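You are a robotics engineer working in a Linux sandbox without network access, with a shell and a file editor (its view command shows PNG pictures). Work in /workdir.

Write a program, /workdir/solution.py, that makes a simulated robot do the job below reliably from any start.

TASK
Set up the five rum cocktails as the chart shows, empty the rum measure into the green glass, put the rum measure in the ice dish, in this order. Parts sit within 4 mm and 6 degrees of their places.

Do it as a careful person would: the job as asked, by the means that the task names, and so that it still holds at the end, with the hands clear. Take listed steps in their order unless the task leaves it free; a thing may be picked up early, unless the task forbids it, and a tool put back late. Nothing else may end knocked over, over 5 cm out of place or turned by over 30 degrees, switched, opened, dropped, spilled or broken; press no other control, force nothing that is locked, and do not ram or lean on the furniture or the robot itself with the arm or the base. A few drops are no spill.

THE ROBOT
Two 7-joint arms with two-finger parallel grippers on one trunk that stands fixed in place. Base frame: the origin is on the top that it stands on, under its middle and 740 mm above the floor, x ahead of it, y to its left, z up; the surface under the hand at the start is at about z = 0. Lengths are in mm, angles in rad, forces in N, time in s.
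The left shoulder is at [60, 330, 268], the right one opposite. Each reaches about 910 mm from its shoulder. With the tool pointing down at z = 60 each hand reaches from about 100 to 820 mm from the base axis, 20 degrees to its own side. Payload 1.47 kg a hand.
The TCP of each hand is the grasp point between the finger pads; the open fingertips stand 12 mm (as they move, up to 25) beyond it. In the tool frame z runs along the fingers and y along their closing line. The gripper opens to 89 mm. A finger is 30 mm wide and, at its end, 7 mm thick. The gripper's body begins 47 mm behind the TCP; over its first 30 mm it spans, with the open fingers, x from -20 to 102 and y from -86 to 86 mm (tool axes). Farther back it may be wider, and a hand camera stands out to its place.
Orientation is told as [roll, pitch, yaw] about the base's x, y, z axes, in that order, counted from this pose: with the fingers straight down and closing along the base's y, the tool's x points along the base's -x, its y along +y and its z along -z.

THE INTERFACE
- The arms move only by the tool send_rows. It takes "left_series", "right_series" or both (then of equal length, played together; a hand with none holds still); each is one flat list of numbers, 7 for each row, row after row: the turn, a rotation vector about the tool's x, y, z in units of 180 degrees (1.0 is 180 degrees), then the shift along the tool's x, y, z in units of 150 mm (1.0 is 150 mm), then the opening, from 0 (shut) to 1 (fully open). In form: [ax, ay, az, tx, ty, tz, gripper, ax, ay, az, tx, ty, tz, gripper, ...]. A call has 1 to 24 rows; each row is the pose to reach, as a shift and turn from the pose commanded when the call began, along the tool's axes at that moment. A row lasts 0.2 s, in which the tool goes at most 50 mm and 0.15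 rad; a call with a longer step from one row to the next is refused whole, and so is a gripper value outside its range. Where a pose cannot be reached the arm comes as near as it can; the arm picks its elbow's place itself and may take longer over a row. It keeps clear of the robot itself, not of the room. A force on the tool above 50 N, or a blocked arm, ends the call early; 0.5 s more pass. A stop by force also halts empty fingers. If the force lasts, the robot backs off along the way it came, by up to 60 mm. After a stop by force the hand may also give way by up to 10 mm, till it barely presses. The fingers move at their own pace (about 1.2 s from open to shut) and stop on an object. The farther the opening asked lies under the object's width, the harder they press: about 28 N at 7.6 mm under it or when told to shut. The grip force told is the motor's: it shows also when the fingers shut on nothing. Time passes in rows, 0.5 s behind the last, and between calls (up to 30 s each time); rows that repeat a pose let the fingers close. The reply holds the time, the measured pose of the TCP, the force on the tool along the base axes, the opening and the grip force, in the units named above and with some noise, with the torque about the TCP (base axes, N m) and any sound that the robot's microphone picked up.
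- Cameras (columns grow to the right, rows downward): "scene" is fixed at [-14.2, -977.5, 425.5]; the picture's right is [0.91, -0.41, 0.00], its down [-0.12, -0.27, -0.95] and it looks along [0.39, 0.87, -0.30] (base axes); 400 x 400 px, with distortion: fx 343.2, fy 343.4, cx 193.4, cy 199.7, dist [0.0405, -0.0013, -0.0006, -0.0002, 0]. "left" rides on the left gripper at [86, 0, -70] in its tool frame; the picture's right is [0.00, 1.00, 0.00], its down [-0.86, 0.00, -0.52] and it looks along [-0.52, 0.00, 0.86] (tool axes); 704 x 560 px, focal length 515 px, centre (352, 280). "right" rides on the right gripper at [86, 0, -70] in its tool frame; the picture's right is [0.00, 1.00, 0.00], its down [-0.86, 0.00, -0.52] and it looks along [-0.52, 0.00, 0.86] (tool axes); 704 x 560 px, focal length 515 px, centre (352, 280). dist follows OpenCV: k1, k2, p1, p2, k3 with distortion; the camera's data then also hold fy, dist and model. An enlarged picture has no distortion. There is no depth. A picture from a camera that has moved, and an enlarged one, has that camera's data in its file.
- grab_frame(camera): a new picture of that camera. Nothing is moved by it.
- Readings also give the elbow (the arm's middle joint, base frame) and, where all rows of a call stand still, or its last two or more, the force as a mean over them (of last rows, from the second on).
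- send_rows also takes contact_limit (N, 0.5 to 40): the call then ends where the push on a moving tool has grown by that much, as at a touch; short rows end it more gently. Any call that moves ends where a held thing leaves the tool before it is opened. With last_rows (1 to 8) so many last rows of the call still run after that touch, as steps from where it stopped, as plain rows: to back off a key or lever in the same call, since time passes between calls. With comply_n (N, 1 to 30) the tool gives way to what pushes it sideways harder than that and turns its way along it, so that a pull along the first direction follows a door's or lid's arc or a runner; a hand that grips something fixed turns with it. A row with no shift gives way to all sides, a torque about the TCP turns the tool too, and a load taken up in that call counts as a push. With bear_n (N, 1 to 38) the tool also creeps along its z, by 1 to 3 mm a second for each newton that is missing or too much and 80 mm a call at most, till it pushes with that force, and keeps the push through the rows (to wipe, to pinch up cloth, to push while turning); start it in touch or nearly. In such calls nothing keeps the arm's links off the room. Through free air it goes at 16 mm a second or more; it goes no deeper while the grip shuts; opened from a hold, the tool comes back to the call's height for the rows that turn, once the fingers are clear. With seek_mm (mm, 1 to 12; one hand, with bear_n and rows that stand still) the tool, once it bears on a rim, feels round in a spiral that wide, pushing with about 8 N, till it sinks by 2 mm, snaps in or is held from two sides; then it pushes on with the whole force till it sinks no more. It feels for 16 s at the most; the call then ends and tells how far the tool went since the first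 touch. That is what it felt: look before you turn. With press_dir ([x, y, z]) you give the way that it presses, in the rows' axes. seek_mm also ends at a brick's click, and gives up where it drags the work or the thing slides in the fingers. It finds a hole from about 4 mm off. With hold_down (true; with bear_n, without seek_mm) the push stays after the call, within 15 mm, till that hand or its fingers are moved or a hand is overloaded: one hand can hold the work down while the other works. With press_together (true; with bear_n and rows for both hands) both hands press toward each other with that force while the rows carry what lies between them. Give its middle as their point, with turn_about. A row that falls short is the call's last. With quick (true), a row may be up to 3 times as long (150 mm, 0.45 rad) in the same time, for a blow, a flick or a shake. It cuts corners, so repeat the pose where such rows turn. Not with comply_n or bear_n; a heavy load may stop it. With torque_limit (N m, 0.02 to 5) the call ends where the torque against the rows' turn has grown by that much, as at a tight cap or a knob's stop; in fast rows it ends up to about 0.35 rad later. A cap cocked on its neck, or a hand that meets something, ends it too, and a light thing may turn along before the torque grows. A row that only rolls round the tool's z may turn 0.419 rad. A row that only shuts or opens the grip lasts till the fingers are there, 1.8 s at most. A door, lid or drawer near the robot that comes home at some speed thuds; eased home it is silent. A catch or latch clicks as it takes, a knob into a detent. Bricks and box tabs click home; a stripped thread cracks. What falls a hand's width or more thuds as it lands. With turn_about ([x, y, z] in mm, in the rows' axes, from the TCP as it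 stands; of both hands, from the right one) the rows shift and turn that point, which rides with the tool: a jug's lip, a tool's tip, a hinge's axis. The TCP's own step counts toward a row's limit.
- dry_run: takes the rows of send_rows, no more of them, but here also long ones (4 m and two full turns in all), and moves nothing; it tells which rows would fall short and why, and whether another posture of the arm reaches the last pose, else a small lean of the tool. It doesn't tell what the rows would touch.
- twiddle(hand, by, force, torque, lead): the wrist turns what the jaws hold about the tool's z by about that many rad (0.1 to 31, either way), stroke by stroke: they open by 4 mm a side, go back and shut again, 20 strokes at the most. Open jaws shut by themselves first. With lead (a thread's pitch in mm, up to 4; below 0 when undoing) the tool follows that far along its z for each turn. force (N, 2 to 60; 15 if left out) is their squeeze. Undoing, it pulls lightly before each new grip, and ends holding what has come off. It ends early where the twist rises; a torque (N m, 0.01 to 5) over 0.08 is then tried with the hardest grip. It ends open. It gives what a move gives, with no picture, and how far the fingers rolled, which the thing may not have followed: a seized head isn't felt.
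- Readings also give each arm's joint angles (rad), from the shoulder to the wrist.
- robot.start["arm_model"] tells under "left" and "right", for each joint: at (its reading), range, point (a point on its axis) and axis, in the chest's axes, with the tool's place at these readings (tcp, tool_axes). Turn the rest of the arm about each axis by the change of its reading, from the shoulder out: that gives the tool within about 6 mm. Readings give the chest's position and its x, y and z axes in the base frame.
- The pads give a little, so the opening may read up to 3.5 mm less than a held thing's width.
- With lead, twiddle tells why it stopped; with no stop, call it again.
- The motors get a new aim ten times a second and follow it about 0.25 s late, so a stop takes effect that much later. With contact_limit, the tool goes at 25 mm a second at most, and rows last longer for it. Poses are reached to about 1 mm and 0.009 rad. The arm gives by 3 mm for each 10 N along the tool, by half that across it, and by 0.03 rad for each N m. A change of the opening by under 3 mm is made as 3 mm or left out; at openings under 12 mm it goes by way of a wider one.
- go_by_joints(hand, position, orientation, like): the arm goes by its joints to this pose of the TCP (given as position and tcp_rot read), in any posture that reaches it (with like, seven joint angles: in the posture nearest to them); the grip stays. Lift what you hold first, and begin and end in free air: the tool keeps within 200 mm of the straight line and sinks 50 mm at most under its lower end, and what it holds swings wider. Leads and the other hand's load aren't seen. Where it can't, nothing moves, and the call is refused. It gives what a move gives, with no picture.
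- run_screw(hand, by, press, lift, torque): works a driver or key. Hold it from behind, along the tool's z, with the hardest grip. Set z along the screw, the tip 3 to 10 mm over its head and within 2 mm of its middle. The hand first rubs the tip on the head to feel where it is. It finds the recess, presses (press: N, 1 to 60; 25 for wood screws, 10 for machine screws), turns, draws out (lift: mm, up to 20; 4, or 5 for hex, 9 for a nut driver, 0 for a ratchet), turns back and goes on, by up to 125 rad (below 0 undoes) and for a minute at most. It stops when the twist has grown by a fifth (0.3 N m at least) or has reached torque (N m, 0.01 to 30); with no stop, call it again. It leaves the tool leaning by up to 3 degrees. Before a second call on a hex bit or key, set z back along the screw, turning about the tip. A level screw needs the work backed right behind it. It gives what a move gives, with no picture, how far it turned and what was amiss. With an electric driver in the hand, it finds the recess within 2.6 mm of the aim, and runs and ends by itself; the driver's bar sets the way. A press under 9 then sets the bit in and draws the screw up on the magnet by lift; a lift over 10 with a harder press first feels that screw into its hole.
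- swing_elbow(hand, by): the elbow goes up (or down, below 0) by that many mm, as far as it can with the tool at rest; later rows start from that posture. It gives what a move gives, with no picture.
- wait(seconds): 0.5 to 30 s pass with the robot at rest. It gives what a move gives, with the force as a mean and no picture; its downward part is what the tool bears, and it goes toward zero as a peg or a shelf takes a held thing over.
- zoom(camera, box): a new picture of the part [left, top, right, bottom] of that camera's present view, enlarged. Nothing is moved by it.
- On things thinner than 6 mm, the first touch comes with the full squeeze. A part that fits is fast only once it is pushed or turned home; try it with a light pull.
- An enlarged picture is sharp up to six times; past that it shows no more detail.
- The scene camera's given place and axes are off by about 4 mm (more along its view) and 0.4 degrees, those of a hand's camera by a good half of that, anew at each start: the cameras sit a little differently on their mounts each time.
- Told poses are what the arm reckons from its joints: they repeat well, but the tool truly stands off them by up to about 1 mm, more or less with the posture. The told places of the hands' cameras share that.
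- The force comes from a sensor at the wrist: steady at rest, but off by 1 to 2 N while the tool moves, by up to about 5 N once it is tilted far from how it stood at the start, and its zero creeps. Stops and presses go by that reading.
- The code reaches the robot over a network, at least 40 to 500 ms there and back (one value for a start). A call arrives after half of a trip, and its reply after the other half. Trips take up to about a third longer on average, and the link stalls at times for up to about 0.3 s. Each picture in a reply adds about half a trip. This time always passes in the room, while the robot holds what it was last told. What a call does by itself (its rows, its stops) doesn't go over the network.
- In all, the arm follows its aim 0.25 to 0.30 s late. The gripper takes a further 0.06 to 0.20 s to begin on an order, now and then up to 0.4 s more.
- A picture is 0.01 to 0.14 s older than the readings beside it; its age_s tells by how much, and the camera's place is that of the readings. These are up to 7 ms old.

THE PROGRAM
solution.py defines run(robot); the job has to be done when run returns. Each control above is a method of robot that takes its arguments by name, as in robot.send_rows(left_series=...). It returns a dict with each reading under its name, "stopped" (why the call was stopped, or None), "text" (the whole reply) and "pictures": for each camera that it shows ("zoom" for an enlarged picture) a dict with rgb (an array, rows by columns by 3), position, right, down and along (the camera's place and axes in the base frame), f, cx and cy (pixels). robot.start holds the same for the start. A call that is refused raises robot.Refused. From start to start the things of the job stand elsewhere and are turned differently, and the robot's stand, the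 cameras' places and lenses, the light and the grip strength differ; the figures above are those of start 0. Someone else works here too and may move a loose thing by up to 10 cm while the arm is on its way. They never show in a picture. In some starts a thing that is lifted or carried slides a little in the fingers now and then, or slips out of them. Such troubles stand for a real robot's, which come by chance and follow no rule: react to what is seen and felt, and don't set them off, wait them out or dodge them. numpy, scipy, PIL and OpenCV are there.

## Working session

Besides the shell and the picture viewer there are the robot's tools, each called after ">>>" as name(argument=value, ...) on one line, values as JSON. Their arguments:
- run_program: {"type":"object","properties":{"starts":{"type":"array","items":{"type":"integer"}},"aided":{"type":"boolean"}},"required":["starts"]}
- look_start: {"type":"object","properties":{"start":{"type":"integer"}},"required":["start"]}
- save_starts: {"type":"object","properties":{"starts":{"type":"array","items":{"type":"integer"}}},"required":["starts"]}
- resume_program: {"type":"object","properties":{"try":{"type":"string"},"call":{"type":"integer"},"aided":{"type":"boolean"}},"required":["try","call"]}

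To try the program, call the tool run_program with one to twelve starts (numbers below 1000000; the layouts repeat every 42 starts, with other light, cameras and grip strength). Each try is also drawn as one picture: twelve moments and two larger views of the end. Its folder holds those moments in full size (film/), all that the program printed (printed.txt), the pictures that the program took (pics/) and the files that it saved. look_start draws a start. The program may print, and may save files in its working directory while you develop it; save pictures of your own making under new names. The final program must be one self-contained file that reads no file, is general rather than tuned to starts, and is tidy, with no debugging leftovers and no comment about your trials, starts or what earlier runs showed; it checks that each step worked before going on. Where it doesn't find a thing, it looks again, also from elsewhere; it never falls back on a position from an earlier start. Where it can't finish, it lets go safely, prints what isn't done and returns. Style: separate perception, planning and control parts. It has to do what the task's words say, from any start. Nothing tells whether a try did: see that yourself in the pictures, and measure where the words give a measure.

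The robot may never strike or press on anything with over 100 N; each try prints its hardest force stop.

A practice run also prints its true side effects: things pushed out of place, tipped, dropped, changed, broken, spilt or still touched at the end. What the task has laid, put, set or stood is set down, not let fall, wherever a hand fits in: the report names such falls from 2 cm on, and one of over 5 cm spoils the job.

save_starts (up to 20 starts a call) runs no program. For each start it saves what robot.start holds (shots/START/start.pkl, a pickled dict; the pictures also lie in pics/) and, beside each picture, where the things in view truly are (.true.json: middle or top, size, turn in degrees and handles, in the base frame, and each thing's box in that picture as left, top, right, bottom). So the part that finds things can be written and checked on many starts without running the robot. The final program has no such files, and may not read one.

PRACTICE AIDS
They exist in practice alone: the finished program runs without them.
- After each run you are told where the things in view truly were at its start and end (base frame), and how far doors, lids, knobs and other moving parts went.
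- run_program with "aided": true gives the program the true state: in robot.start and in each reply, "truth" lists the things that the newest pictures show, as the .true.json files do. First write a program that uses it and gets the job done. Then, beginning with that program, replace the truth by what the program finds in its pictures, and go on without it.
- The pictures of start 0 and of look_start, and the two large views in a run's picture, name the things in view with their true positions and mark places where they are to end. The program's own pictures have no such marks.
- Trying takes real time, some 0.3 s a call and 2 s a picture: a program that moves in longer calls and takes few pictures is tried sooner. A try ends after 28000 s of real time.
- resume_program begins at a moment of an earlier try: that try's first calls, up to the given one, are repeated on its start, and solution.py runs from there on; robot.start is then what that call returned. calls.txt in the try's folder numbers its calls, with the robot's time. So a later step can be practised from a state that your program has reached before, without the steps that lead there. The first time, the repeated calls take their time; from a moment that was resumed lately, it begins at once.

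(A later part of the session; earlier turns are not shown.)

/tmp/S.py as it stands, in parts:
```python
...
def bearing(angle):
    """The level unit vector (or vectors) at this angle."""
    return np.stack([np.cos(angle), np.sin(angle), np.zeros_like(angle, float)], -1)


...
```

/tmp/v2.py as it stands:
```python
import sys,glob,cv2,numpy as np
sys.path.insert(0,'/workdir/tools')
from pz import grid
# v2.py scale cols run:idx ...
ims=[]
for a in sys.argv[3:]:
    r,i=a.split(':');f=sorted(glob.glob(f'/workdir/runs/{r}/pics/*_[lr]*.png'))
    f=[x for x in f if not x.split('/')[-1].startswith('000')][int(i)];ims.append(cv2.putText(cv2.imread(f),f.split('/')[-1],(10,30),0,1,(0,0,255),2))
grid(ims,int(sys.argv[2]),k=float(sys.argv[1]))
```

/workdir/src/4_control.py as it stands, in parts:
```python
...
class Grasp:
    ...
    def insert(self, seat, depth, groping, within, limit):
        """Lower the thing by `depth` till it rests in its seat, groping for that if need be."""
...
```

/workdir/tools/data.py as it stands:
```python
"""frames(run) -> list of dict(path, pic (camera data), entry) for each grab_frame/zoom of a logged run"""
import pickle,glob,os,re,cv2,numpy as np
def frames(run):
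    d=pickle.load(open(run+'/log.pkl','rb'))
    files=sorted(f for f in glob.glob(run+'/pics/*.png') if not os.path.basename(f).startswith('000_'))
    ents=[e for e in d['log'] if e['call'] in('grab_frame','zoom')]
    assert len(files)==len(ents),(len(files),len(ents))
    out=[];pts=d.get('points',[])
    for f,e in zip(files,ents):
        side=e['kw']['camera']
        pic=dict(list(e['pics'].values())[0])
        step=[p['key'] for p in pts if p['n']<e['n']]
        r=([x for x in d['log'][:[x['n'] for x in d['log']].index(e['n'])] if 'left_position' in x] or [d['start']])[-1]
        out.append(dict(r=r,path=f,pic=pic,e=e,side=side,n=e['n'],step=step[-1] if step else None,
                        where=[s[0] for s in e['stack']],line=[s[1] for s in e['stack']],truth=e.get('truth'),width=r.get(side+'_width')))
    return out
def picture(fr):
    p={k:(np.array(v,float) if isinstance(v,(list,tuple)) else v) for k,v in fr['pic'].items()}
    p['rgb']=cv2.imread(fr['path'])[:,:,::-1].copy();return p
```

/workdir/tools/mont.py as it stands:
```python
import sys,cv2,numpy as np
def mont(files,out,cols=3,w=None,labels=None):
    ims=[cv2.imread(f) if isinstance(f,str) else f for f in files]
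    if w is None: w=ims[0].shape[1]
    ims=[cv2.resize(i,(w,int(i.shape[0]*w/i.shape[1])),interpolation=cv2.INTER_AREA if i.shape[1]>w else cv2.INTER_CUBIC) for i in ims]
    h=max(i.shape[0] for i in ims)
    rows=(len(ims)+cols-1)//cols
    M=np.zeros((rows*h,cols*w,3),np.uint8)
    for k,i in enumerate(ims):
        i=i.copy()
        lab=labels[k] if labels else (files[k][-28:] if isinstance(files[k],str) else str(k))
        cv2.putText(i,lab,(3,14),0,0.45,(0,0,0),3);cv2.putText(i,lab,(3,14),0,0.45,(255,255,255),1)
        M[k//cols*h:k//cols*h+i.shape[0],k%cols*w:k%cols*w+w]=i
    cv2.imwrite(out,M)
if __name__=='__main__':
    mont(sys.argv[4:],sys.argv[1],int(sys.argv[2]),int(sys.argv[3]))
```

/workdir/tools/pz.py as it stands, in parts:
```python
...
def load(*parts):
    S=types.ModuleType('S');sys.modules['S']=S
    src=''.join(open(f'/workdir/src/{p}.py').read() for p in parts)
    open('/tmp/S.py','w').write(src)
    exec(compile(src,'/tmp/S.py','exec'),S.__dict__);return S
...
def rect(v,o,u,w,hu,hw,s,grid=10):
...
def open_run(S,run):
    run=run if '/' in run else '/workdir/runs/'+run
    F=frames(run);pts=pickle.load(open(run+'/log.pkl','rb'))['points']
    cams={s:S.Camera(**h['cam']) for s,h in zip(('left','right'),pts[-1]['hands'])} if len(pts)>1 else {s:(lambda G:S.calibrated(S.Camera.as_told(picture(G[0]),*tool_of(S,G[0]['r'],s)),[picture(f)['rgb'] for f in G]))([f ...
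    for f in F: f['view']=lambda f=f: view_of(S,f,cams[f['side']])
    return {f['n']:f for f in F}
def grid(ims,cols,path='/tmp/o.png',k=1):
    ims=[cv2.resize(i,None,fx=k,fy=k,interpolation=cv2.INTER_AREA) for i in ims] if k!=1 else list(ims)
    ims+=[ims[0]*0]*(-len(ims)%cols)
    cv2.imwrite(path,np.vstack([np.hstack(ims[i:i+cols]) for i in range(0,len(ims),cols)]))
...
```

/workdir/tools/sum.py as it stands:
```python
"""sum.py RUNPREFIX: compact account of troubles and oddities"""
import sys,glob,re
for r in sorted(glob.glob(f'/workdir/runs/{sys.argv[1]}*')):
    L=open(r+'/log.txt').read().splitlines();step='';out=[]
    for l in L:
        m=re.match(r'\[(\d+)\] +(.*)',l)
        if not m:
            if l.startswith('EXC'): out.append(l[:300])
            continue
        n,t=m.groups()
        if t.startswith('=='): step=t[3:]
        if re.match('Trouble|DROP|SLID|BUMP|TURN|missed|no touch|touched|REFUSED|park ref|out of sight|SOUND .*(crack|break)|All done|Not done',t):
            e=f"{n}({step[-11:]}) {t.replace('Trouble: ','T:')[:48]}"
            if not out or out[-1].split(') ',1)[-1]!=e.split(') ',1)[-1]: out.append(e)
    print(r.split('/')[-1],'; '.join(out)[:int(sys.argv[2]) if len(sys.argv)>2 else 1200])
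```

>>> run_program(starts=[15,33,31,18,42,43,44,45,46,47], aided=true)

```text
start 15: the program ran to its end; ended at 373 s after 206 calls; force stops 0; side effects: none; picture: runs/041_start15/film.png
truly, at the start (base frame, mm): tasting board middle [202.0, -13.0, 11.0], turned 73.0 degrees; green glass middle [458.0, -124.0, 41.0], turned 67.0 degrees; ice block middle [242.0, 312.0, 20.0], turned 52.0 degrees; lime wheel middle [345.0, -323.0, 27.0], turned -84.0 degrees; blue glass middle [415.0, 469.0, 41.0], turned -70.0 degrees; ice block middle [271.0, 365.0, 20.0], turned 59.0 degrees; lime wheel middle [278.0, -330.0, 27.0], turned -84.0 degrees; orange glass middle [496.0, 8.0, 41.0], turned 25.0 degrees; ice block middle [189.0, 341.0, 20.0], turned 66.0 degrees; orange wheel middle [413.0, -316.0, 33.0], turned -84.0 degrees; yellow glass middle [510.0, -221.0, 41.0], turned 8.0 degrees; pineapple wedge middle [312.0, -326.0, 27.0], turned -84.0 degrees; red glass middle [431.0, 147.0, 41.0], turned -164.0 degrees; lemon wheel middle [379.0, -320.0, 30.0], turned -84.0 degrees; rum measure middle [368.0, 275.0, 28.0], turned 161.0 degrees; dish top [230.0, 353.0, 4.0], turned 61.0 degrees
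truly, at the end (base frame, mm): tasting board middle [202.0, -13.0, 11.0], turned 73.0 degrees; green glass middle [135.0, -185.0, 54.0], turned 142.0 degrees; ice block middle [242.0, 312.0, 20.0], turned 52.0 degrees; lime wheel middle [345.0, -323.0, 27.0], turned -84.0 degrees; blue glass middle [163.0, -98.0, 54.0], turned -156.0 degrees; ice block middle [271.0, 365.0, 20.0], turned 59.0 degrees; lime wheel middle [278.0, -330.0, 27.0], turned -84.0 degrees; orange glass middle [191.0, -10.0, 54.0], turned -10.0 degrees; ice block middle [189.0, 341.0, 20.0], turned 66.0 degrees; orange wheel middle [413.0, -316.0, 33.0], turned -84.0 degrees; yellow glass middle [217.0, 78.0, 54.0], turned -52.0 degrees; pineapple wedge middle [312.0, -326.0, 27.0], turned -84.0 degrees; red glass middle [381.0, 213.0, 27.0], turned -118.0 degrees; lemon wheel middle [379.0, -320.0, 30.0], turned -84.0 degrees; rum measure middle [368.0, 275.0, 28.0], turned 161.0 degrees; dish top [230.0, 353.0, 4.0], turned 61.0 degrees
[100] Trouble: the orange glass is not where it was.
[183] STOP stopped in row 5 (right hand): the held thing left the tool; the commanded pose is now the measured one
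[183] Trouble: stopped in row 5 (right hand): the held thing left the tool; the commanded pose is now the measured one.
[206] Not done: put the red glass on the board; put ice into the green glass; put ice into the blue glass; put ice into the orange glass; put the lime on the green glass; put the lime on the blue glas

start 33: the program ran to its end; ended at 754 s after 489 calls; force stops 0; side effects: none; picture: runs/041_start33/film.png
truly, at the start (base frame, mm): tasting board middle [219.0, -199.0, 11.0], turned -90.0 degrees; green glass middle [373.0, -215.0, 41.0], turned 41.0 degrees; ice block middle [210.0, 140.0, 20.0], turned 54.0 degrees; lime wheel middle [398.0, -442.0, 27.0], turned -130.0 degrees; blue glass middle [445.0, -6.0, 41.0], turned 177.0 degrees; ice block middle [237.0, 193.0, 20.0], turned 61.0 degrees; lime wheel middle [346.0, -399.0, 27.0], turned -130.0 degrees; orange glass middle [474.0, -98.0, 41.0], turned -47.0 degrees; ice block middle [156.0, 167.0, 20.0], turned 68.0 degrees; orange wheel middle [450.0, -485.0, 33.0], turned -130.0 degrees; yellow glass middle [369.0, -614.0, 41.0], turned -2.0 degrees; pineapple wedge middle [372.0, -420.0, 27.0], turned -130.0 degrees; red glass middle [341.0, -110.0, 41.0], turned -113.0 degrees; lemon wheel middle [424.0, -464.0, 30.0], turned -130.0 degrees; rum measure middle [506.0, 116.0, 28.0], turned 43.0 degrees; dish top [197.0, 180.0, 4.0], turned 63.0 degrees
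truly, at the end (base frame, mm): tasting board middle [219.0, -199.0, 11.0], turned -90.0 degrees; green glass middle [230.0, -14.0, 54.0], turned 82.0 degrees; ice block middle [229.0, -199.0, 43.0], turned 51.0 degrees; lime wheel middle [244.0, -38.0, 92.0], turned -60.0 degrees; blue glass middle [230.0, -106.0, 54.0], turned 148.0 degrees; lime wheel middle [244.0, -128.0, 92.0], turned -60.0 degrees; orange glass middle [230.0, -199.0, 54.0], turned -77.0 degrees; ice block middle [231.0, -107.0, 43.0], turned 25.0 degrees; orange wheel middle [244.0, -221.0, 92.0], turned -60.0 degrees; yellow glass middle [231.0, -292.0, 54.0], turned 27.0 degrees; pineapple wedge middle [244.0, -315.0, 93.0], turned 120.0 degrees; red glass middle [231.0, -383.0, 54.0], turned -173.0 degrees; lemon wheel middle [245.0, -406.0, 92.0], turned 121.0 degrees; rum measure middle [195.0, 182.0, 32.0], turned -126.0 degrees; dish top [197.0, 180.0, 4.0], turned 63.0 degrees
[489] All done.

start 31: the program ran to its end; ended at 799 s after 528 calls; force stops 0; side effects: none; picture: runs/041_start31/film.png
truly, at the start (base frame, mm): tasting board middle [184.0, -36.0, 11.0], turned 90.0 degrees; green glass middle [400.0, -236.0, 41.0], turned 38.0 degrees; ice block middle [223.0, 334.0, 20.0], turned 29.0 degrees; lime wheel middle [316.0, -443.0, 27.0], turned -124.0 degrees; blue glass middle [426.0, 72.0, 41.0], turned -130.0 degrees; ice block middle [270.0, 371.0, 20.0], turned 36.0 degrees; lime wheel middle [259.0, -405.0, 27.0], turned -124.0 degrees; orange glass middle [475.0, -66.0, 41.0], turned -98.0 degrees; ice block middle [186.0, 381.0, 20.0], turned 43.0 degrees; orange wheel middle [372.0, -481.0, 33.0], turned -124.0 degrees; yellow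 glass middle [478.0, -354.0, 41.0], turned 70.0 degrees; pineapple wedge middle [287.0, -424.0, 27.0], turned -124.0 degrees; red glass middle [307.0, -32.0, 41.0], turned 19.0 degrees; lemon wheel middle [344.0, -462.0, 30.0], turned -124.0 degrees; rum measure middle [300.0, 64.0, 28.0], turned 165.0 degrees; dish top [228.0, 376.0, 4.0], turned 38.0 degrees
truly, at the end (base frame, mm): tasting board middle [184.0, -36.0, 11.0], turned 90.0 degrees; green glass middle [174.0, -221.0, 54.0], turned 6.0 degrees; ice block middle [172.0, -128.0, 43.0], turned -68.0 degrees; lime wheel middle [160.0, -198.0, 92.0], turned -60.0 degrees; blue glass middle [173.0, -127.0, 54.0], turned -175.0 degrees; ice block middle [174.0, -219.0, 43.0], turned 2.0 degrees; lime wheel middle [159.0, -104.0, 92.0], turned -60.0 degrees; orange glass middle [172.0, -37.0, 54.0], turned -34.0 degrees; ice block middle [173.0, -37.0, 43.0], turned -40.0 degrees; orange wheel middle [159.0, -13.0, 92.0], turned -60.0 degrees; yellow glass middle [172.0, 56.0, 54.0], turned -79.0 degrees; pineapple wedge middle [159.0, 80.0, 93.0], turned -60.0 degrees; red glass middle [170.0, 147.0, 54.0], turned 49.0 degrees; lemon wheel middle [157.0, 170.0, 92.0], turned 120.0 degrees; rum measure middle [228.0, 376.0, 32.0], turned 120.0 degrees; dish top [228.0, 376.0, 4.0], turned 38.0 degrees
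[528] All done.

start 18: the program ran to its end; ended at 986 s after 491 calls; force stops 0; side effects: none; picture: runs/041_start18/film.png
truly, at the start (base frame, mm): tasting board middle [224.0, 116.0, 11.0], turned 82.0 degrees; green glass middle [391.0, -12.0, 41.0], turned -29.0 degrees; ice block middle [191.0, 472.0, 20.0], turned 106.0 degrees; lime wheel middle [433.0, -247.0, 27.0], turned -99.0 degrees; blue glass middle [445.0, 404.0, 41.0], turned -154.0 degrees; ice block middle [166.0, 527.0, 20.0], turned 113.0 degrees; lime wheel middle [366.0, -236.0, 27.0], turned -99.0 degrees; orange glass middle [371.0, 241.0, 41.0], turned 0.0 degrees; ice block middle [137.0, 447.0, 20.0], turned 120.0 degrees; orange wheel middle [500.0, -258.0, 33.0], turned -99.0 degrees; yellow glass middle [491.0, -58.0, 41.0], turned 91.0 degrees; pineapple wedge middle [399.0, -241.0, 27.0], turned -99.0 degrees; red glass middle [468.0, 217.0, 41.0], turned 163.0 degrees; lemon wheel middle [467.0, -252.0, 30.0], turned -99.0 degrees; rum measure middle [483.0, 301.0, 28.0], turned 43.0 degrees; dish top [151.0, 487.0, 4.0], turned 115.0 degrees
truly, at the end (base frame, mm): tasting board middle [224.0, 116.0, 11.0], turned 82.0 degrees; green glass middle [186.0, -65.0, 54.0], turned -14.0 degrees; lime wheel middle [189.0, 51.0, 92.0], turned -68.0 degrees; blue glass middle [199.0, 27.0, 54.0], turned 131.0 degrees; lime wheel middle [176.0, -40.0, 92.0], turned -68.0 degrees; orange glass middle [213.0, 117.0, 54.0], turned 14.0 degrees; orange wheel middle [203.0, 142.0, 92.0], turned -68.0 degrees; yellow glass middle [226.0, 208.0, 54.0], turned 121.0 degrees; pineapple wedge middle [216.0, 233.0, 93.0], turned 112.0 degrees; red glass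 middle [239.0, 300.0, 54.0], turned 132.0 degrees; lemon wheel middle [229.0, 325.0, 92.0], turned 112.0 degrees; rum measure middle [152.0, 487.0, 32.0], turned -107.0 degrees; dish top [151.0, 487.0, 4.0], turned 115.0 degrees; ice dish middle [151.0, 487.0, 7.0], turned 115.0 degrees
[491] All done.

start 42: the program ran to its end; ended at 793 s after 487 calls; force stops 0; side effects: none; picture: runs/041_start42/film.png
truly, at the start (base frame, mm): tasting board middle [219.0, -27.0, 11.0], turned 75.0 degrees; green glass middle [454.0, -157.0, 41.0], turned 34.0 degrees; ice block middle [280.0, 376.0, 20.0], turned -34.0 degrees; lime wheel middle [288.0, -374.0, 27.0], turned -101.0 degrees; blue glass middle [505.0, 218.0, 41.0], turned -179.0 degrees; ice block middle [334.0, 351.0, 20.0], turned -27.0 degrees; lime wheel middle [221.0, -361.0, 27.0], turned -101.0 degrees; orange glass middle [448.0, -40.0, 41.0], turned -144.0 degrees; ice block middle [305.0, 431.0, 20.0], turned -20.0 degrees; orange wheel middle [355.0, -388.0, 33.0], turned -101.0 degrees; yellow glass middle [421.0, -493.0, 41.0], turned -10.0 degrees; pineapple wedge middle [255.0, -368.0, 27.0], turned -101.0 degrees; red glass middle [388.0, 103.0, 41.0], turned -96.0 degrees; lemon wheel middle [321.0, -381.0, 30.0], turned -101.0 degrees; rum measure middle [416.0, 219.0, 28.0], turned -91.0 degrees; dish top [320.0, 391.0, 4.0], turned -25.0 degrees
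truly, at the end (base frame, mm): tasting board middle [219.0, -27.0, 11.0], turned 75.0 degrees; green glass middle [160.0, -203.0, 54.0], turned 19.0 degrees; lime wheel middle [152.0, -178.0, 92.0], turned -75.0 degrees; blue glass middle [184.0, -113.0, 54.0], turned -119.0 degrees; lime wheel middle [177.0, -87.0, 92.0], turned -75.0 degrees; orange glass middle [207.0, -24.0, 54.0], turned -159.0 degrees; orange wheel middle [199.0, 2.0, 92.0], turned -75.0 degrees; yellow glass middle [231.0, 65.0, 54.0], turned 80.0 degrees; pineapple wedge middle [224.0, 90.0, 93.0], turned 105.0 degrees; red glass middle [254.0, 154.0, 54.0], turned -80.0 degrees; dish top [320.0, 391.0, 4.0], turned -25.0 degrees
[487] All done.

start 43: the program ran to its end; ended at 721 s after 487 calls; force stops 0; side effects: none; picture: runs/041_start43/film.png
truly, at the start (base frame, mm): tasting board middle [264.0, 14.0, 11.0], turned -91.0 degrees; ice block middle [385.0, 323.0, 20.0], turned 80.0 degrees; lime wheel middle [348.0, -290.0, 27.0], turned -89.0 degrees; blue glass middle [462.0, 223.0, 41.0], turned 170.0 degrees; ice block middle [386.0, 383.0, 20.0], turned 87.0 degrees; lime wheel middle [280.0, -292.0, 27.0], turned -89.0 degrees; orange glass middle [407.0, -120.0, 41.0], turned -65.0 degrees; ice block middle [325.0, 324.0, 20.0], turned 94.0 degrees; orange wheel middle [416.0, -289.0, 33.0], turned -89.0 degrees; yellow glass middle [491.0, -239.0, 41.0], turned 167.0 degrees; pineapple wedge middle [314.0, -291.0, 27.0], turned -89.0 degrees; red glass middle [452.0, 67.0, 41.0], turned -150.0 degrees; lemon wheel middle [382.0, -290.0, 30.0], turned -89.0 degrees; rum measure middle [378.0, 500.0, 28.0], turned -36.0 degrees; dish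 top [355.0, 354.0, 4.0], turned 89.0 degrees; garnish rack middle [348.0, -290.0, 9.0], turned -89.0 degrees
truly, at the end (base frame, mm): tasting board middle [264.0, 14.0, 11.0], turned -91.0 degrees; green glass middle [280.0, 197.0, 54.0], turned -129.0 degrees; lime wheel middle [291.0, 82.0, 92.0], turned -61.0 degrees; blue glass middle [277.0, 106.0, 54.0], turned 155.0 degrees; lime wheel middle [293.0, 173.0, 92.0], turned -61.0 degrees; orange glass middle [275.0, 14.0, 54.0], turned -80.0 degrees; orange wheel middle [288.0, -9.0, 92.0], turned -62.0 degrees; yellow glass middle [274.0, -79.0, 54.0], turned 77.0 degrees; pineapple wedge middle [287.0, -103.0, 93.0], turned -61.0 degrees; red glass middle [271.0, -171.0, 54.0], turned -165.0 degrees; lemon wheel middle [284.0, -194.0, 92.0], turned -62.0 degrees; rum measure middle [355.0, 354.0, 32.0], turned -65.0 degrees; dish top [355.0, 354.0, 4.0], turned 89.0 degrees
[487] All done.

start 44: the program ran to its end; ended at 716 s after 487 calls; force stops 0; side effects: none; picture: runs/041_start44/film.png
truly, at the start (base frame, mm): tasting board middle [294.0, -44.0, 11.0], turned -91.0 degrees; green glass middle [438.0, -200.0, 41.0], turned -20.0 degrees; ice block middle [170.0, 395.0, 20.0], turned -84.0 degrees; lime wheel middle [252.0, -398.0, 27.0], turned -97.0 degrees; blue glass middle [449.0, 260.0, 41.0], turned -63.0 degrees; ice block middle [185.0, 337.0, 20.0], turned -77.0 degrees; lime wheel middle [184.0, -390.0, 27.0], turned -97.0 degrees; orange glass middle [454.0, -65.0, 41.0], turned -7.0 degrees; ice block middle [228.0, 410.0, 20.0], turned -70.0 degrees; orange wheel middle [319.0, -407.0, 33.0], turned -97.0 degrees; yellow glass middle [398.0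, -359.0, 41.0], turned -86.0 degrees; pineapple wedge middle [218.0, -394.0, 27.0], turned -97.0 degrees; red glass middle [442.0, 125.0, 41.0], turned 178.0 degrees; lemon wheel middle [285.0, -402.0, 30.0], turned -97.0 degrees; rum measure middle [387.0, 363.0, 28.0], turned -97.0 degrees; dish top [206.0, 373.0, 4.0], turned -75.0 degrees
truly, at the end (base frame, mm): tasting board middle [294.0, -44.0, 11.0], turned -91.0 degrees; green glass middle [311.0, 139.0, 54.0], turned 10.0 degrees; ice block middle [306.0, -44.0, 43.0], turned -131.0 degrees; lime wheel middle [324.0, 115.0, 92.0], turned -61.0 degrees; blue glass middle [309.0, 46.0, 54.0], turned -61.0 degrees; ice block middle [309.0, 45.0, 43.0], turned -156.0 degrees; lime wheel middle [322.0, 23.0, 92.0], turned 119.0 degrees; orange glass middle [307.0, -44.0, 54.0], turned -18.0 degrees; orange wheel middle [320.0, -68.0, 92.0], turned 118.0 degrees; yellow glass middle [304.0, -136.0, 54.0], turned -41.0 degrees; pineapple wedge middle [317.0, -159.0, 93.0], turned 119.0 degrees; red glass middle [302.0, -228.0, 54.0], turned 164.0 degrees; lemon wheel middle [315.0, -252.0, 92.0], turned -62.0 degrees; rum measure middle [209.0, 374.0, 32.0], turned -127.0 degrees; dish top [206.0, 373.0, 4.0], turned -75.0 degrees
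[487] All done.

start 45: the program ran to its end; ended at 777 s after 485 calls; force stops 0; side effects: none; picture: runs/041_start45/film.png
truly, at the start (base frame, mm): tasting board middle [216.0, 35.0, 11.0], turned -75.0 degrees; green glass middle [401.0, -151.0, 41.0], turned -71.0 degrees; ice block middle [325.0, 400.0, 20.0], turned 26.0 degrees; lime wheel middle [289.0, -316.0, 27.0], turned -85.0 degrees; blue glass middle [462.0, 299.0, 41.0], turned -180.0 degrees; ice block middle [374.0, 434.0, 20.0], turned 33.0 degrees; lime wheel middle [221.0, -321.0, 27.0], turned -85.0 degrees; orange glass middle [468.0, 10.0, 41.0], turned 158.0 degrees; ice block middle [291.0, 449.0, 20.0], turned 40.0 degrees; orange wheel middle [357.0, -310.0, 33.0], turned -85.0 degrees; yellow glass middle [484.0, -246.0, 41.0], turned -119.0 degrees; pineapple wedge middle [255.0, -319.0, 27.0], turned -85.0 degrees; red glass middle [417.0, 168.0, 41.0], turned -77.0 degrees; lemon wheel middle [323.0, -313.0, 30.0], turned -85.0 degrees; rum measure middle [501.0, 411.0, 28.0], turned 79.0 degrees; dish top [332.0, 441.0, 4.0], turned 35.0 degrees
truly, at the end (base frame, mm): tasting board middle [216.0, 35.0, 11.0], turned -75.0 degrees; green glass middle [182.0, 216.0, 54.0], turned -116.0 degrees; ice block middle [204.0, 126.0, 43.0], turned -50.0 degrees; lime wheel middle [201.0, 197.0, 92.0], turned 134.0 degrees; blue glass middle [205.0, 127.0, 54.0], turned 120.0 degrees; lime wheel middle [224.0, 108.0, 92.0], turned -46.0 degrees; orange glass middle [228.0, 38.0, 54.0], turned 144.0 degrees; ice block middle [228.0, 37.0, 43.0], turned -27.0 degrees; orange wheel middle [247.0, 19.0, 92.0], turned 134.0 degrees; yellow glass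 middle [251.0, -51.0, 54.0], turned -105.0 degrees; pineapple wedge middle [270.0, -71.0, 93.0], turned -46.0 degrees; red glass middle [274.0, -141.0, 54.0], turned -90.0 degrees; lemon wheel middle [294.0, -159.0, 92.0], turned -46.0 degrees; rum measure middle [334.0, 441.0, 32.0], turned 28.0 degrees; dish top [332.0, 441.0, 4.0], turned 35.0 degrees
[485] All done.

start 46: the program ran to its end; ended at 766 s after 519 calls; force stops 0; side effects: none; picture: runs/041_start46/film.png
truly, at the start (base frame, mm): tasting board middle [286.0, -82.0, 11.0], turned -92.0 degrees; green glass middle [512.0, -148.0, 41.0], turned 100.0 degrees; ice block middle [402.0, 241.0, 20.0], turned -17.0 degrees; lime wheel middle [310.0, -424.0, 27.0], turned -89.0 degrees; ice block middle [461.0, 233.0, 20.0], turned -10.0 degrees; lime wheel middle [242.0, -425.0, 27.0], turned -89.0 degrees; orange glass middle [417.0, -128.0, 41.0], turned -141.0 degrees; ice block middle [410.0, 300.0, 20.0], turned -3.0 degrees; orange wheel middle [378.0, -423.0, 33.0], turned -89.0 degrees; yellow glass middle [425.0, -216.0, 41.0], turned -175.0 degrees; pineapple wedge middle [276.0, -425.0, 27.0], turned -89.0 degrees; red glass middle [430.0, 87.0, 41.0], turned 64.0 degrees; lemon wheel middle [344.0, -424.0, 30.0], turned -89.0 degrees; rum measure middle [430.0, 418.0, 28.0], turned 163.0 degrees; dish top [435.0, 267.0, 4.0], turned -8.0 degrees; recipe chart middle [644.0, 238.0, 133.0], turned -86.0 degrees
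truly, at the end (base frame, mm): tasting board middle [286.0, -82.0, 11.0], turned -92.0 degrees; green glass middle [303.0, 102.0, 54.0], turned 24.0 degrees; lime wheel middle [317.0, 78.0, 92.0], turned 118.0 degrees; blue glass middle [301.0, 10.0, 54.0], turned -166.0 degrees; lime wheel middle [313.0, -14.0, 92.0], turned 118.0 degrees; orange glass middle [298.0, -82.0, 54.0], turned -156.0 degrees; orange wheel middle [311.0, -106.0, 92.0], turned 118.0 degrees; yellow glass middle [296.0, -175.0, 54.0], turned -175.0 degrees; pineapple wedge middle [310.0, -198.0, 93.0], turned -62.0 degrees; red glass middle [293.0, -266.0, 54.0], turned 19.0 degrees; lemon wheel middle [307.0, -290.0, 92.0], turned -62.0 degrees; rum measure middle [436.0, 267.0, 32.0], turned 133.0 degrees; dish top [435.0, 267.0, 4.0], turned -8.0 degrees
[519] All done.

start 47: the program ran to its end; ended at 791 s after 459 calls; force stops 0; side effects: none; picture: runs/041_start47/film.png
truly, at the start (base frame, mm): tasting board middle [248.0, -316.0, 11.0], turned -72.0 degrees; green glass middle [438.0, -452.0, 41.0], turned -24.0 degrees; lime wheel middle [329.0, -636.0, 27.0], turned -98.0 degrees; blue glass middle [390.0, -1.0, 41.0], turned -130.0 degrees; ice block middle [137.0, 120.0, 20.0], turned -150.0 degrees; lime wheel middle [261.0, -627.0, 27.0], turned -98.0 degrees; orange glass middle [441.0, -331.0, 41.0], turned 4.0 degrees; orange wheel middle [396.0, -646.0, 33.0], turned -98.0 degrees; yellow glass middle [426.0, -736.0, 41.0], turned -91.0 degrees; pineapple wedge middle [295.0, -632.0, 27.0], turned -98.0 degrees; red glass middle [450.0, -169.0, 41.0], turned 83.0 degrees; lemon wheel middle [362.0, -641.0, 30.0], turned -98.0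 degrees; rum measure middle [395.0, 172.0, 28.0], turned -70.0 degrees; recipe chart middle [643.0, 4.0, 133.0], turned -96.0 degrees; ice dish middle [178.0, 110.0, 7.0], turned -148.0 degrees
truly, at the end (base frame, mm): tasting board middle [248.0, -316.0, 11.0], turned -72.0 degrees; green glass middle [204.0, -138.0, 54.0], turned 96.0 degrees; ice block middle [260.0, -312.0, 43.0], turned -22.0 degrees; lime wheel middle [224.0, -155.0, 92.0], turned -42.0 degrees; blue glass middle [232.0, -225.0, 54.0], turned -160.0 degrees; lime wheel middle [252.0, -244.0, 92.0], turned -42.0 degrees; orange glass middle [259.0, -313.0, 54.0], turned 64.0 degrees; ice block middle [232.0, -224.0, 43.0], turned -137.0 degrees; orange wheel middle [279.0, -331.0, 92.0], turned -42.0 degrees; yellow glass middle [288.0, -400.0, 54.0], turned -61.0 degrees; pineapple wedge middle [308.0, -419.0, 93.0], turned -42.0 degrees; red glass middle [316.0, -488.0, 54.0], turned 8.0 degrees; lemon wheel middle [336.0, -507.0, 92.0], turned -42.0 degrees; garnish rack middle [329.0, -636.0, 9.0], turned -98.0 degrees
[459] All done.
```

```bash
cd /workdir && python3 tools/sum.py 041 600; python3 tools/judge.py runs/041_*; grep -A40 "^\[183\] STOP" runs/041_start15/log.txt | cut -c1-220; for s in 44 33 45; do grep -A20 "== add_rum" runs/041_start$s/log.txt | grep "dish\|insert\|loc meas\|held" | cut -c1-100; echo; done
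```

```text
041_start15 79(_glass blue) SLID; 100(lass orange) T:the orange glass is not where it was.; 121(lass orange) SLID; 183(e_glass red) T:stopped in row 5 (right hand): the held thing ; 203(e_glass red) T:neither hand can do it with the red glass wher; 206(stand_clear) Not done: put the red glass on the board; put ic
041_start18 261(_ice orange) out of sight dish; 451(add_rum) out of sight measure; 477(add_rum) out of sight dish; 491(stand_clear) All done.
041_start31 49(glass green) SLID; 50(glass green) out of sight board; 147(lass yellow) SLID; 401(nish yellow) missed [0. 0. 0.] [ 0.07 -0.14 24.5 ]; 406(nish yellow) missed [-0.51  0.86  0.  ] [-0.73  0.46 23.9 ]; 414(nish yellow) missed [ 0.66 -1.12  0.  ] [ 1.14 -0.39 23.5 ]; 420(nish yellow) missed [-0.91  1.55  0.  ] [-1.13  1.66 23.8 ]; 425(nish yellow) missed [ 0.96 -1.64  0.  ] [ 0.77 -1.34 23.6 ]; 429(nish yellow) missed [ 1.27 -2.15  0.  ] [ 1.44 -2.49 23.5 ]; 433(nish yellow) missed [-0.51  0.86  0.  ] [-0.63  0.86 23.8 ]; 437(nish yellow) missed [ 1.07 -1.81  0.  ] [ 0.87 -1.44 23.6 ]; 441(nish
041_start33 219(d_ice green) TURN -4.378887863387212; 405(nish yellow) missed [0. 0. 0.] [-0.55 -0.38 24.18]; 475(add_rum) out of sight dish; 489(stand_clear) All done.
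041_start42 52(glass green) out of sight board; 470(add_rum) SLID; 471(add_rum) out of sight dish; 487(stand_clear) All done.
041_start43 474(add_rum) out of sight dish; 487(stand_clear) All done.
041_start44 270(_ice orange) TURN 4.368068144693275; 328(arnish blue) out of sight rack; 451(add_rum) out of sight measure; 474(add_rum) out of sight dish; 487(stand_clear) All done.
041_start45 172(e_glass red) SLID; 392(nish yellow) missed [0. 0. 0.] [-0.05 -0.47 24.1 ]; 466(add_rum) SLID; 471(add_rum) out of sight dish; 485(stand_clear) All done.
041_start46 393(nish yellow) missed [0. 0. 0.] [ 1.03 -0.34 24.12]; 397(nish yellow) missed [-0.24  0.44  0.  ] [ 0.49  0.53 23.92]; 401(nish yellow) missed [-0.62  1.14  0.  ] [-0.21  1.03 22.62]; 406(nish yellow) missed [ 0.85 -1.58  0.  ] [ 0.79 -1.67 24.02]; 410(nish yellow) missed [-0.95  1.76  0.  ] [-0.47  2.06 23.62]; 414(nish yellow) missed [ 1.28 -2.38  0.  ] [ 1.59 -2.97 23.92]; 419(nish yellow) missed [ 0.19 -0.35  0.  ] [ 0.49 -0.97 23.72]; 422(nish yellow) missed [-1.38  2.55  0.  ] [-1.21  3.63 23.62]; 427(nish yellow) missed [0. 0. 0.] [ 0.19 -0.07 23.52]; 431(nish yellow) missed [ 1.14 -2
041_start47 445(add_rum) out of sight dish; 459(stand_clear) All done.
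041_start15  - - - - - - - -
041_start18    0/0.0/43   1/2.0/43  -2/1.0/43  0/0.6  0/1.5  0/0.6  0/0.6  0/0.6
041_start31    2/2.0/43  -3/1.4/43   0/1.0/43  0/0.9  0/0.9  0/0.8  0/0.8  0/1.1
041_start33    1/1.0/43   0/1.4/43   1/1.0/43  0/0.3  0/1.8  0/1.8  0/1.1  1/0.9
041_start42    0/0.0/43   2/1.0/43   0/1.4/43  0/1.8  0/0.6  0/1.0  0/1.6  0/1.3
041_start43    0/1.0/43  -1/1.4/43   1/0.0/43  0/0.3  0/0.7 -1/1.1  0/0.3 -1/1.1
041_start44   -1/1.4/43   0/1.0/43   0/1.0/43  0/0.3  0/1.1 -1/0.3  0/1.1 -1/0.3
041_start45    0/2.0/43   0/1.4/43  -2/1.0/43 -1/0.6 -1/0.6 -1/0.6 -1/0.7 -1/1.5
041_start46    0/1.4/43   0/1.0/43   1/1.0/43  0/1.1  0/1.0  0/0.3  0/1.7  0/1.1
041_start47   -1/1.4/43   0/1.0/43   0/1.4/43  0/1.5  0/0.7  0/0.6  0/0.7  0/0.7
[183] STOP stopped in row 5 (right hand): the held thing left the tool; the commanded pose is now the measured one
[183] Trouble: stopped in row 5 (right hand): the held thing left the tool; the commanded pose is now the measured one.
[192] unmoved red glass [ 9.92 24.06  0.  ] 0.09
[192] found board 201 -12 72; dish 228 352 61; rack 347 -322 95; measure 366 273 0; ice 188 341 67; ice 240 311 55; ice 270 364 61; orange 414 -315 95; lemon 381 -319 95; lime 347 -322 95; pineapple 313 -325 95; lime 279
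[198]   ELBOW 470 82 549
[199] unmoved red glass [ 9.68 24.67  0.  ] 0.08
[199] cand glass [209.06  72.03] 0.38 False
[199] found board 201 -12 72; dish 228 352 61; rack 347 -322 95; measure 366 273 0; ice 188 341 67; ice 240 311 55; ice 270 364 61; orange 414 -315 95; lemon 381 -319 95; lime 347 -322 95; pineapple 313 -325 95; lime 279
[199]   on top [236.19 -30.82  22.  ] 0.09
[199]   on top [231.38 -46.17  22.  ] 0.08
[199]   on top [225.93 -60.86  22.  ] 0.0
[199]   on top [275.18 300.58   4.  ] 0.06
[199]   lying [([380.0, 214.0, 27.0], np.float64(0.49)), ([231.0, -13.0, 49.0], np.float64(0.19)), ([228.0, -19.0, 49.0], np.float64(0.23)), ([389.0, 229.0, 27.0], np.float64(0.24)), ([247.0, 42.0, 49.0], np.float64(0.21
[202]   ELBOW 364 187 547
[203]   stands out 1.0
[203]   loc red glass [ 1.89  2.07 -0.99] 1.1 s0.42 m0.36 v1.00
[203] Trouble: neither hand can do it with the red glass where it is.
[203] Trouble: neither hand can do it with the red glass where it is.
[203] Trouble: neither hand can do it with the red glass where it is.
[203] Trouble: neither hand can do it with the red glass where it is.
[203] Trouble: neither hand can do it with the red glass where it is.
[203] == place_glass red
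[203] Trouble: neither hand can do it with the red glass where it is.
[203] Trouble: neither hand can do it with the red glass where it is.
[203] Trouble: neither hand can do it with the red glass where it is.
[203] Trouble: neither hand can do it with the red glass where it is.
[203] Trouble: neither hand can do it with the red glass where it is.
[203] Trouble: neither hand can do it with the red glass where it is.
[203] == stand_clear
[206] Not done: put the red glass on the board; put ice into the green glass; put ice into the blue glass; put ice into the orange glass; put the lime on the green glass; put the lime on the blue glass; put the orange on
real 405s {'go_by_joints': 31, 'dry_run': 27, 'send_rows': 193, 'grab_frame': 45, 'swing_elbow': 5, 'wait': 1}
[453]   loc measure [-0.26 -0.17 -0.77] 0.0 s0.60 m0.06 v1.00
[469]   held [-4.07  0.   -0.09] 0.0 s0.17
[473]   held [-4.95  0.   -0.39] -1.5 s0.15
[474]   out of sight dish
[476]   loc dish [-0.88 -0.52 -0.8 ] 0.1 s0.72 m0.02 v0.33
[477]   held [-7.81  0.   -0.02] -5.0 s0.18
[480]   insert [0. 0. 0.] [-0.48  0.21 -0.4 ] [0.1 0.1 0.2]
[483]   loc measure [ 1.59  0.94 -0.21] 0.0 s0.60 m0.12 v1.00

[449]   loc measure [ 0.33 -0.65  0.61] 0.0 s0.90 m0.19 v1.00
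[451]   loc measure [0.18 0.11 1.14] 0.0 s0.70 m0.22 v0.89
[468]   held [-0.56  0.    1.13] 0.1 s0.72
[474]   held [-0.62  0.    2.5 ] -0.5 s0.60
[475]   out of sight dish
[477]   loc dish [-0.55 -0.86 -0.76] -0.1 s0.92 m0.00 v0.44
[478]   held [-0.63  0.    2.06] -0.3 s0.58
[482]   insert [0. 0. 0.] [-0.59  0.25 -0.5 ] [-0.5 -0.3 -0.5]
[485]   loc measure [-1.34  0.49  0.93] 0.0 s0.62 m0.37 v0.89

[446]   loc measure [ 0.18 -0.09  0.65] 0.0 s0.94 m0.09 v1.00
[448]   loc measure [-0.04  0.13  0.74] 0.0 s0.73 m0.08 v0.77
[466]   held [-4.33  0.    0.95] -3.1 s0.50
[470]   held [-0.94  0.    4.14] -2.2 s0.68
[471]   out of sight dish
[473]   loc dish [-0.2   0.43  0.58] 0.0 s0.90 m0.00 v0.48
[474]   held [-0.01  0.    0.47] -0.2 s0.78
[478]   insert [0. 0. 0.] [ 0.33 -0.71  0.94] [-0.7 -0.8 -0.5]
[481]   loc measure [ 1.46 -0.13  0.94] 0.0 s0.74 m0.35 v1.00
```

```bash
cd /workdir && python3 /tmp/v2.py 0.75 2 041_start15:-1 041_start15:-2 041_start15:-3 041_start15:-4
```

```text
(no output)
```

View /tmp/o.png

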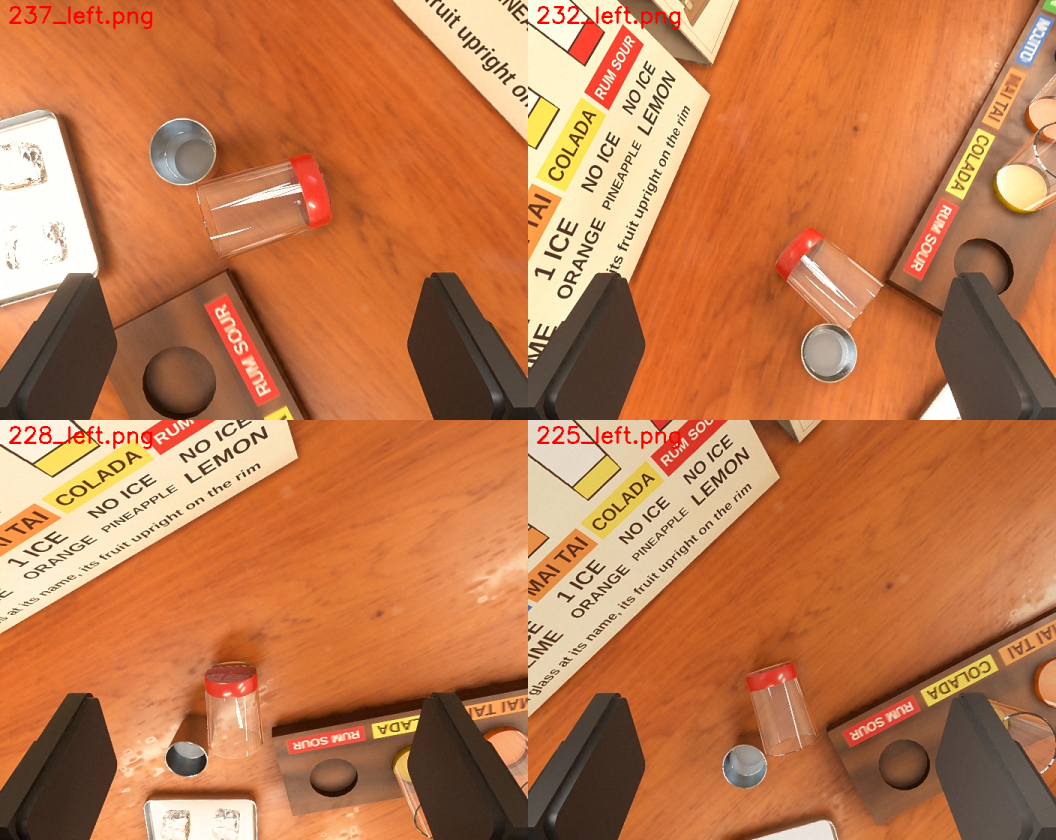

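```bash
cd /workdir && for s in 31 46; do grep -A32 "== garnish yellow" runs/041_start$s/log.txt | sed '/== garnish red/,$d' | cut -c1-110; done; echo; for f in runs/0{27,30,38,41}*/log.txt; do awk '/== garnish/{s=$4} /== add_rum/{s=""} /missed/&&s{m[s]++} END{printf "%s:",substr(FILENAME,6,11); for(k in m) printf " %s %d",k,m[k]; printf "; "}' $f; done
```

```text
[377] == garnish yellow
[380] plan right 0.0 2.06
[384]   loc rack [ 0.2   0.01 -0.74] 0.0 s0.72 m0.54 v1.00
[384]   loc pineapple [-0.24  0.13  0.04] 0.0 s0.62 m0.42 v1.00
[386]   loc pineapple [ 0.   -0.62  0.37] 0.0 s0.85 m0.32 v1.00
[395]   loc yellow glass [-0.03 -0.13  0.28] 0.0 s0.76 m0.36 v0.69
[397]   loc yellow glass [ 0.19 -0.2   0.47] 0.0 s0.70 m0.14 v0.58
[401]   missed [0. 0. 0.] [ 0.07 -0.14 24.5 ]
[406]   missed [-0.51  0.86  0.  ] [-0.73  0.46 23.9 ]
[414]   missed [ 0.66 -1.12  0.  ] [ 1.14 -0.39 23.5 ]
[420]   missed [-0.91  1.55  0.  ] [-1.13  1.66 23.8 ]
[425]   missed [ 0.96 -1.64  0.  ] [ 0.77 -1.34 23.6 ]
[429]   missed [ 1.27 -2.15  0.  ] [ 1.44 -2.49 23.5 ]
[433]   missed [-0.51  0.86  0.  ] [-0.63  0.86 23.8 ]
[437]   missed [ 1.07 -1.81  0.  ] [ 0.87 -1.44 23.6 ]
[441]   missed [-1.47  2.5   0.  ] [-1.53  2.56 23.6 ]
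[447]   insert [-0.05  0.09  0.  ] [ 0.47  0.36 -0.3 ] [-0.8 -0.1  0.6]
[450]   loc pineapple [ 1.25 -0.72  0.32] 0.0 s0.57 m0.42 v1.00
[369] == garnish yellow
[372] plan right -0.25 1.89
[377]   loc rack [-0.12 -0.8  -1.25] 0.2 s0.66 m0.63 v0.94
[377]   loc pineapple [0.09 1.   0.05] 0.0 s0.77 m0.39 v1.00
[379]   loc pineapple [0.39 0.44 0.34] 0.0 s0.80 m0.35 v1.00
[387]   loc yellow glass [ 0.08 -0.67  0.53] 0.0 s0.69 m0.07 v0.90
[389]   loc yellow glass [-0.03 -0.12  0.48] 0.0 s0.72 m0.04 v0.64
[393]   missed [0. 0. 0.] [ 1.03 -0.34 24.12]
[397]   missed [-0.24  0.44  0.  ] [ 0.49  0.53 23.92]
[401]   missed [-0.62  1.14  0.  ] [-0.21  1.03 22.62]
[406]   missed [ 0.85 -1.58  0.  ] [ 0.79 -1.67 24.02]
[410]   missed [-0.95  1.76  0.  ] [-0.47  2.06 23.62]
[414]   missed [ 1.28 -2.38  0.  ] [ 1.59 -2.97 23.92]
[419]   missed [ 0.19 -0.35  0.  ] [ 0.49 -0.97 23.72]
[422]   missed [-1.38  2.55  0.  ] [-1.21  3.63 23.62]
[427]   missed [0. 0. 0.] [ 0.19 -0.07 23.52]
[431]   missed [ 1.14 -2.11  0.  ] [ 1.43 -2.04 23.42]
[435]   missed [-1.28  2.38  0.  ] [-1.01  1.83 23.52]
[439]   insert [-0.47  0.88  0.  ] [ 0.29  1.93 -0.58] [ 0.  -0.3  0. ]
[442]   loc pineapple [0.41 1.85 0.49] 0.0 s0.77 m0.46 v1.00

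027_start12:; 027_start13:; 027_start14:; 027_start15:; 027_start16:; 027_start29:; 027_start3/:; 027_start33:; 027_start4/:; 027_start6/:; 027_start7/:; 027_start9/:; 030_start18:; 030_start19:; 030_start20:; 030_start21:; 030_start22:; 030_start23:; 038_start12: yellow 1; 038_start19:; 038_start20: yellow 2; 038_start29:; 038_start3/: yellow 1; 038_start36: yellow 2; 038_start37: yellow 2; 038_start38:; 038_start39: blue 1; 038_start40:; 038_start41:; 041_start15:; 041_start18:; 041_start31: yellow 9; 041_start33: yellow 1; 041_start42:; 041_start43:; 041_start44:; 041_start45: yellow 1; 041_start46: yellow 11; 041_start47:; 
```

```bash
cd /workdir && cat > /tmp/q1.py <<'EOF'
import sys;sys.path.insert(0,'/workdir/tools')
from pz import *
S=load('1_facts','2a_core','2b_find');S.print=lambda *a:0
R=[]
for run in sorted(glob.glob('/workdir/runs/038*')+glob.glob('/workdir/runs/041*')+glob.glob('/workdir/runs/027*')):
    try: F=open_run(S,run)
    except Exception as e: continue
    for n,f in F.items():
        for t in f['truth'] or []:
            if t['name'].startswith(('pineapple','lime')) and 'centre' in t:
                v=None;c=np.array(t['centre'],float);eye=np.array(f['pic']['position']);d=eye-c;yaw=np.radians(t['yaw'])
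                nrm=S.bearing(yaw+np.pi/2);face=abs(d@nrm)/np.linalg.norm(d)
                u=(np.array(f['pic']['along'])@-d)/np.linalg.norm(d)
                if u>0.88 and c[2]>80 and c[2]<100: R.append((face/np.linalg.norm(d),t['name'][:4],run,n,c,yaw,np.sign(d@nrm),face,np.linalg.norm(d)))
ims=[]
for k in('pine','lime'):
  for r in sorted([r for r in R if r[1]==k],key=lambda r:-r[0])[:6 if k=='pine' else 3]:
    F=open_run(S,r[2]);v=F[r[3]]['view']();print(r[1:4],r[7:])
    ims.append(rect(v,r[4]+3.5*r[6]*S.bearing(r[5]+np.pi/2),S.bearing(r[5]),S.UP,30,30,6,0))
grid(ims,3)
EOF
python3 /tmp/q1.py
```

```text
('pine', '/workdir/runs/041_start31', 487) (np.float64(0.475340013095695), np.float64(255.81936986866336))
('pine', '/workdir/runs/041_start44', 418) (np.float64(0.550729026792333), np.float64(380.93218556588255))
('pine', '/workdir/runs/038_start29', 422) (np.float64(0.4059727424624104), np.float64(321.65270090580617))
('pine', '/workdir/runs/041_start44', 469) (np.float64(0.5399143359545163), np.float64(449.1751217509714))
('pine', '/workdir/runs/041_start44', 464) (np.float64(0.5388314181854115), np.float64(449.1215759680222))
('pine', '/workdir/runs/041_start44', 461) (np.float64(0.5239014290457731), np.float64(461.79170629191685))
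('lime', '/workdir/runs/041_start18', 466) (np.float64(0.8707216957778877), np.float64(172.5917726891986))
('lime', '/workdir/runs/041_start18', 471) (np.float64(0.8689386636499015), np.float64(172.60318652910206))
('lime', '/workdir/runs/041_start18', 463) (np.float64(0.7272172953824487), np.float64(206.29447399288233))
```

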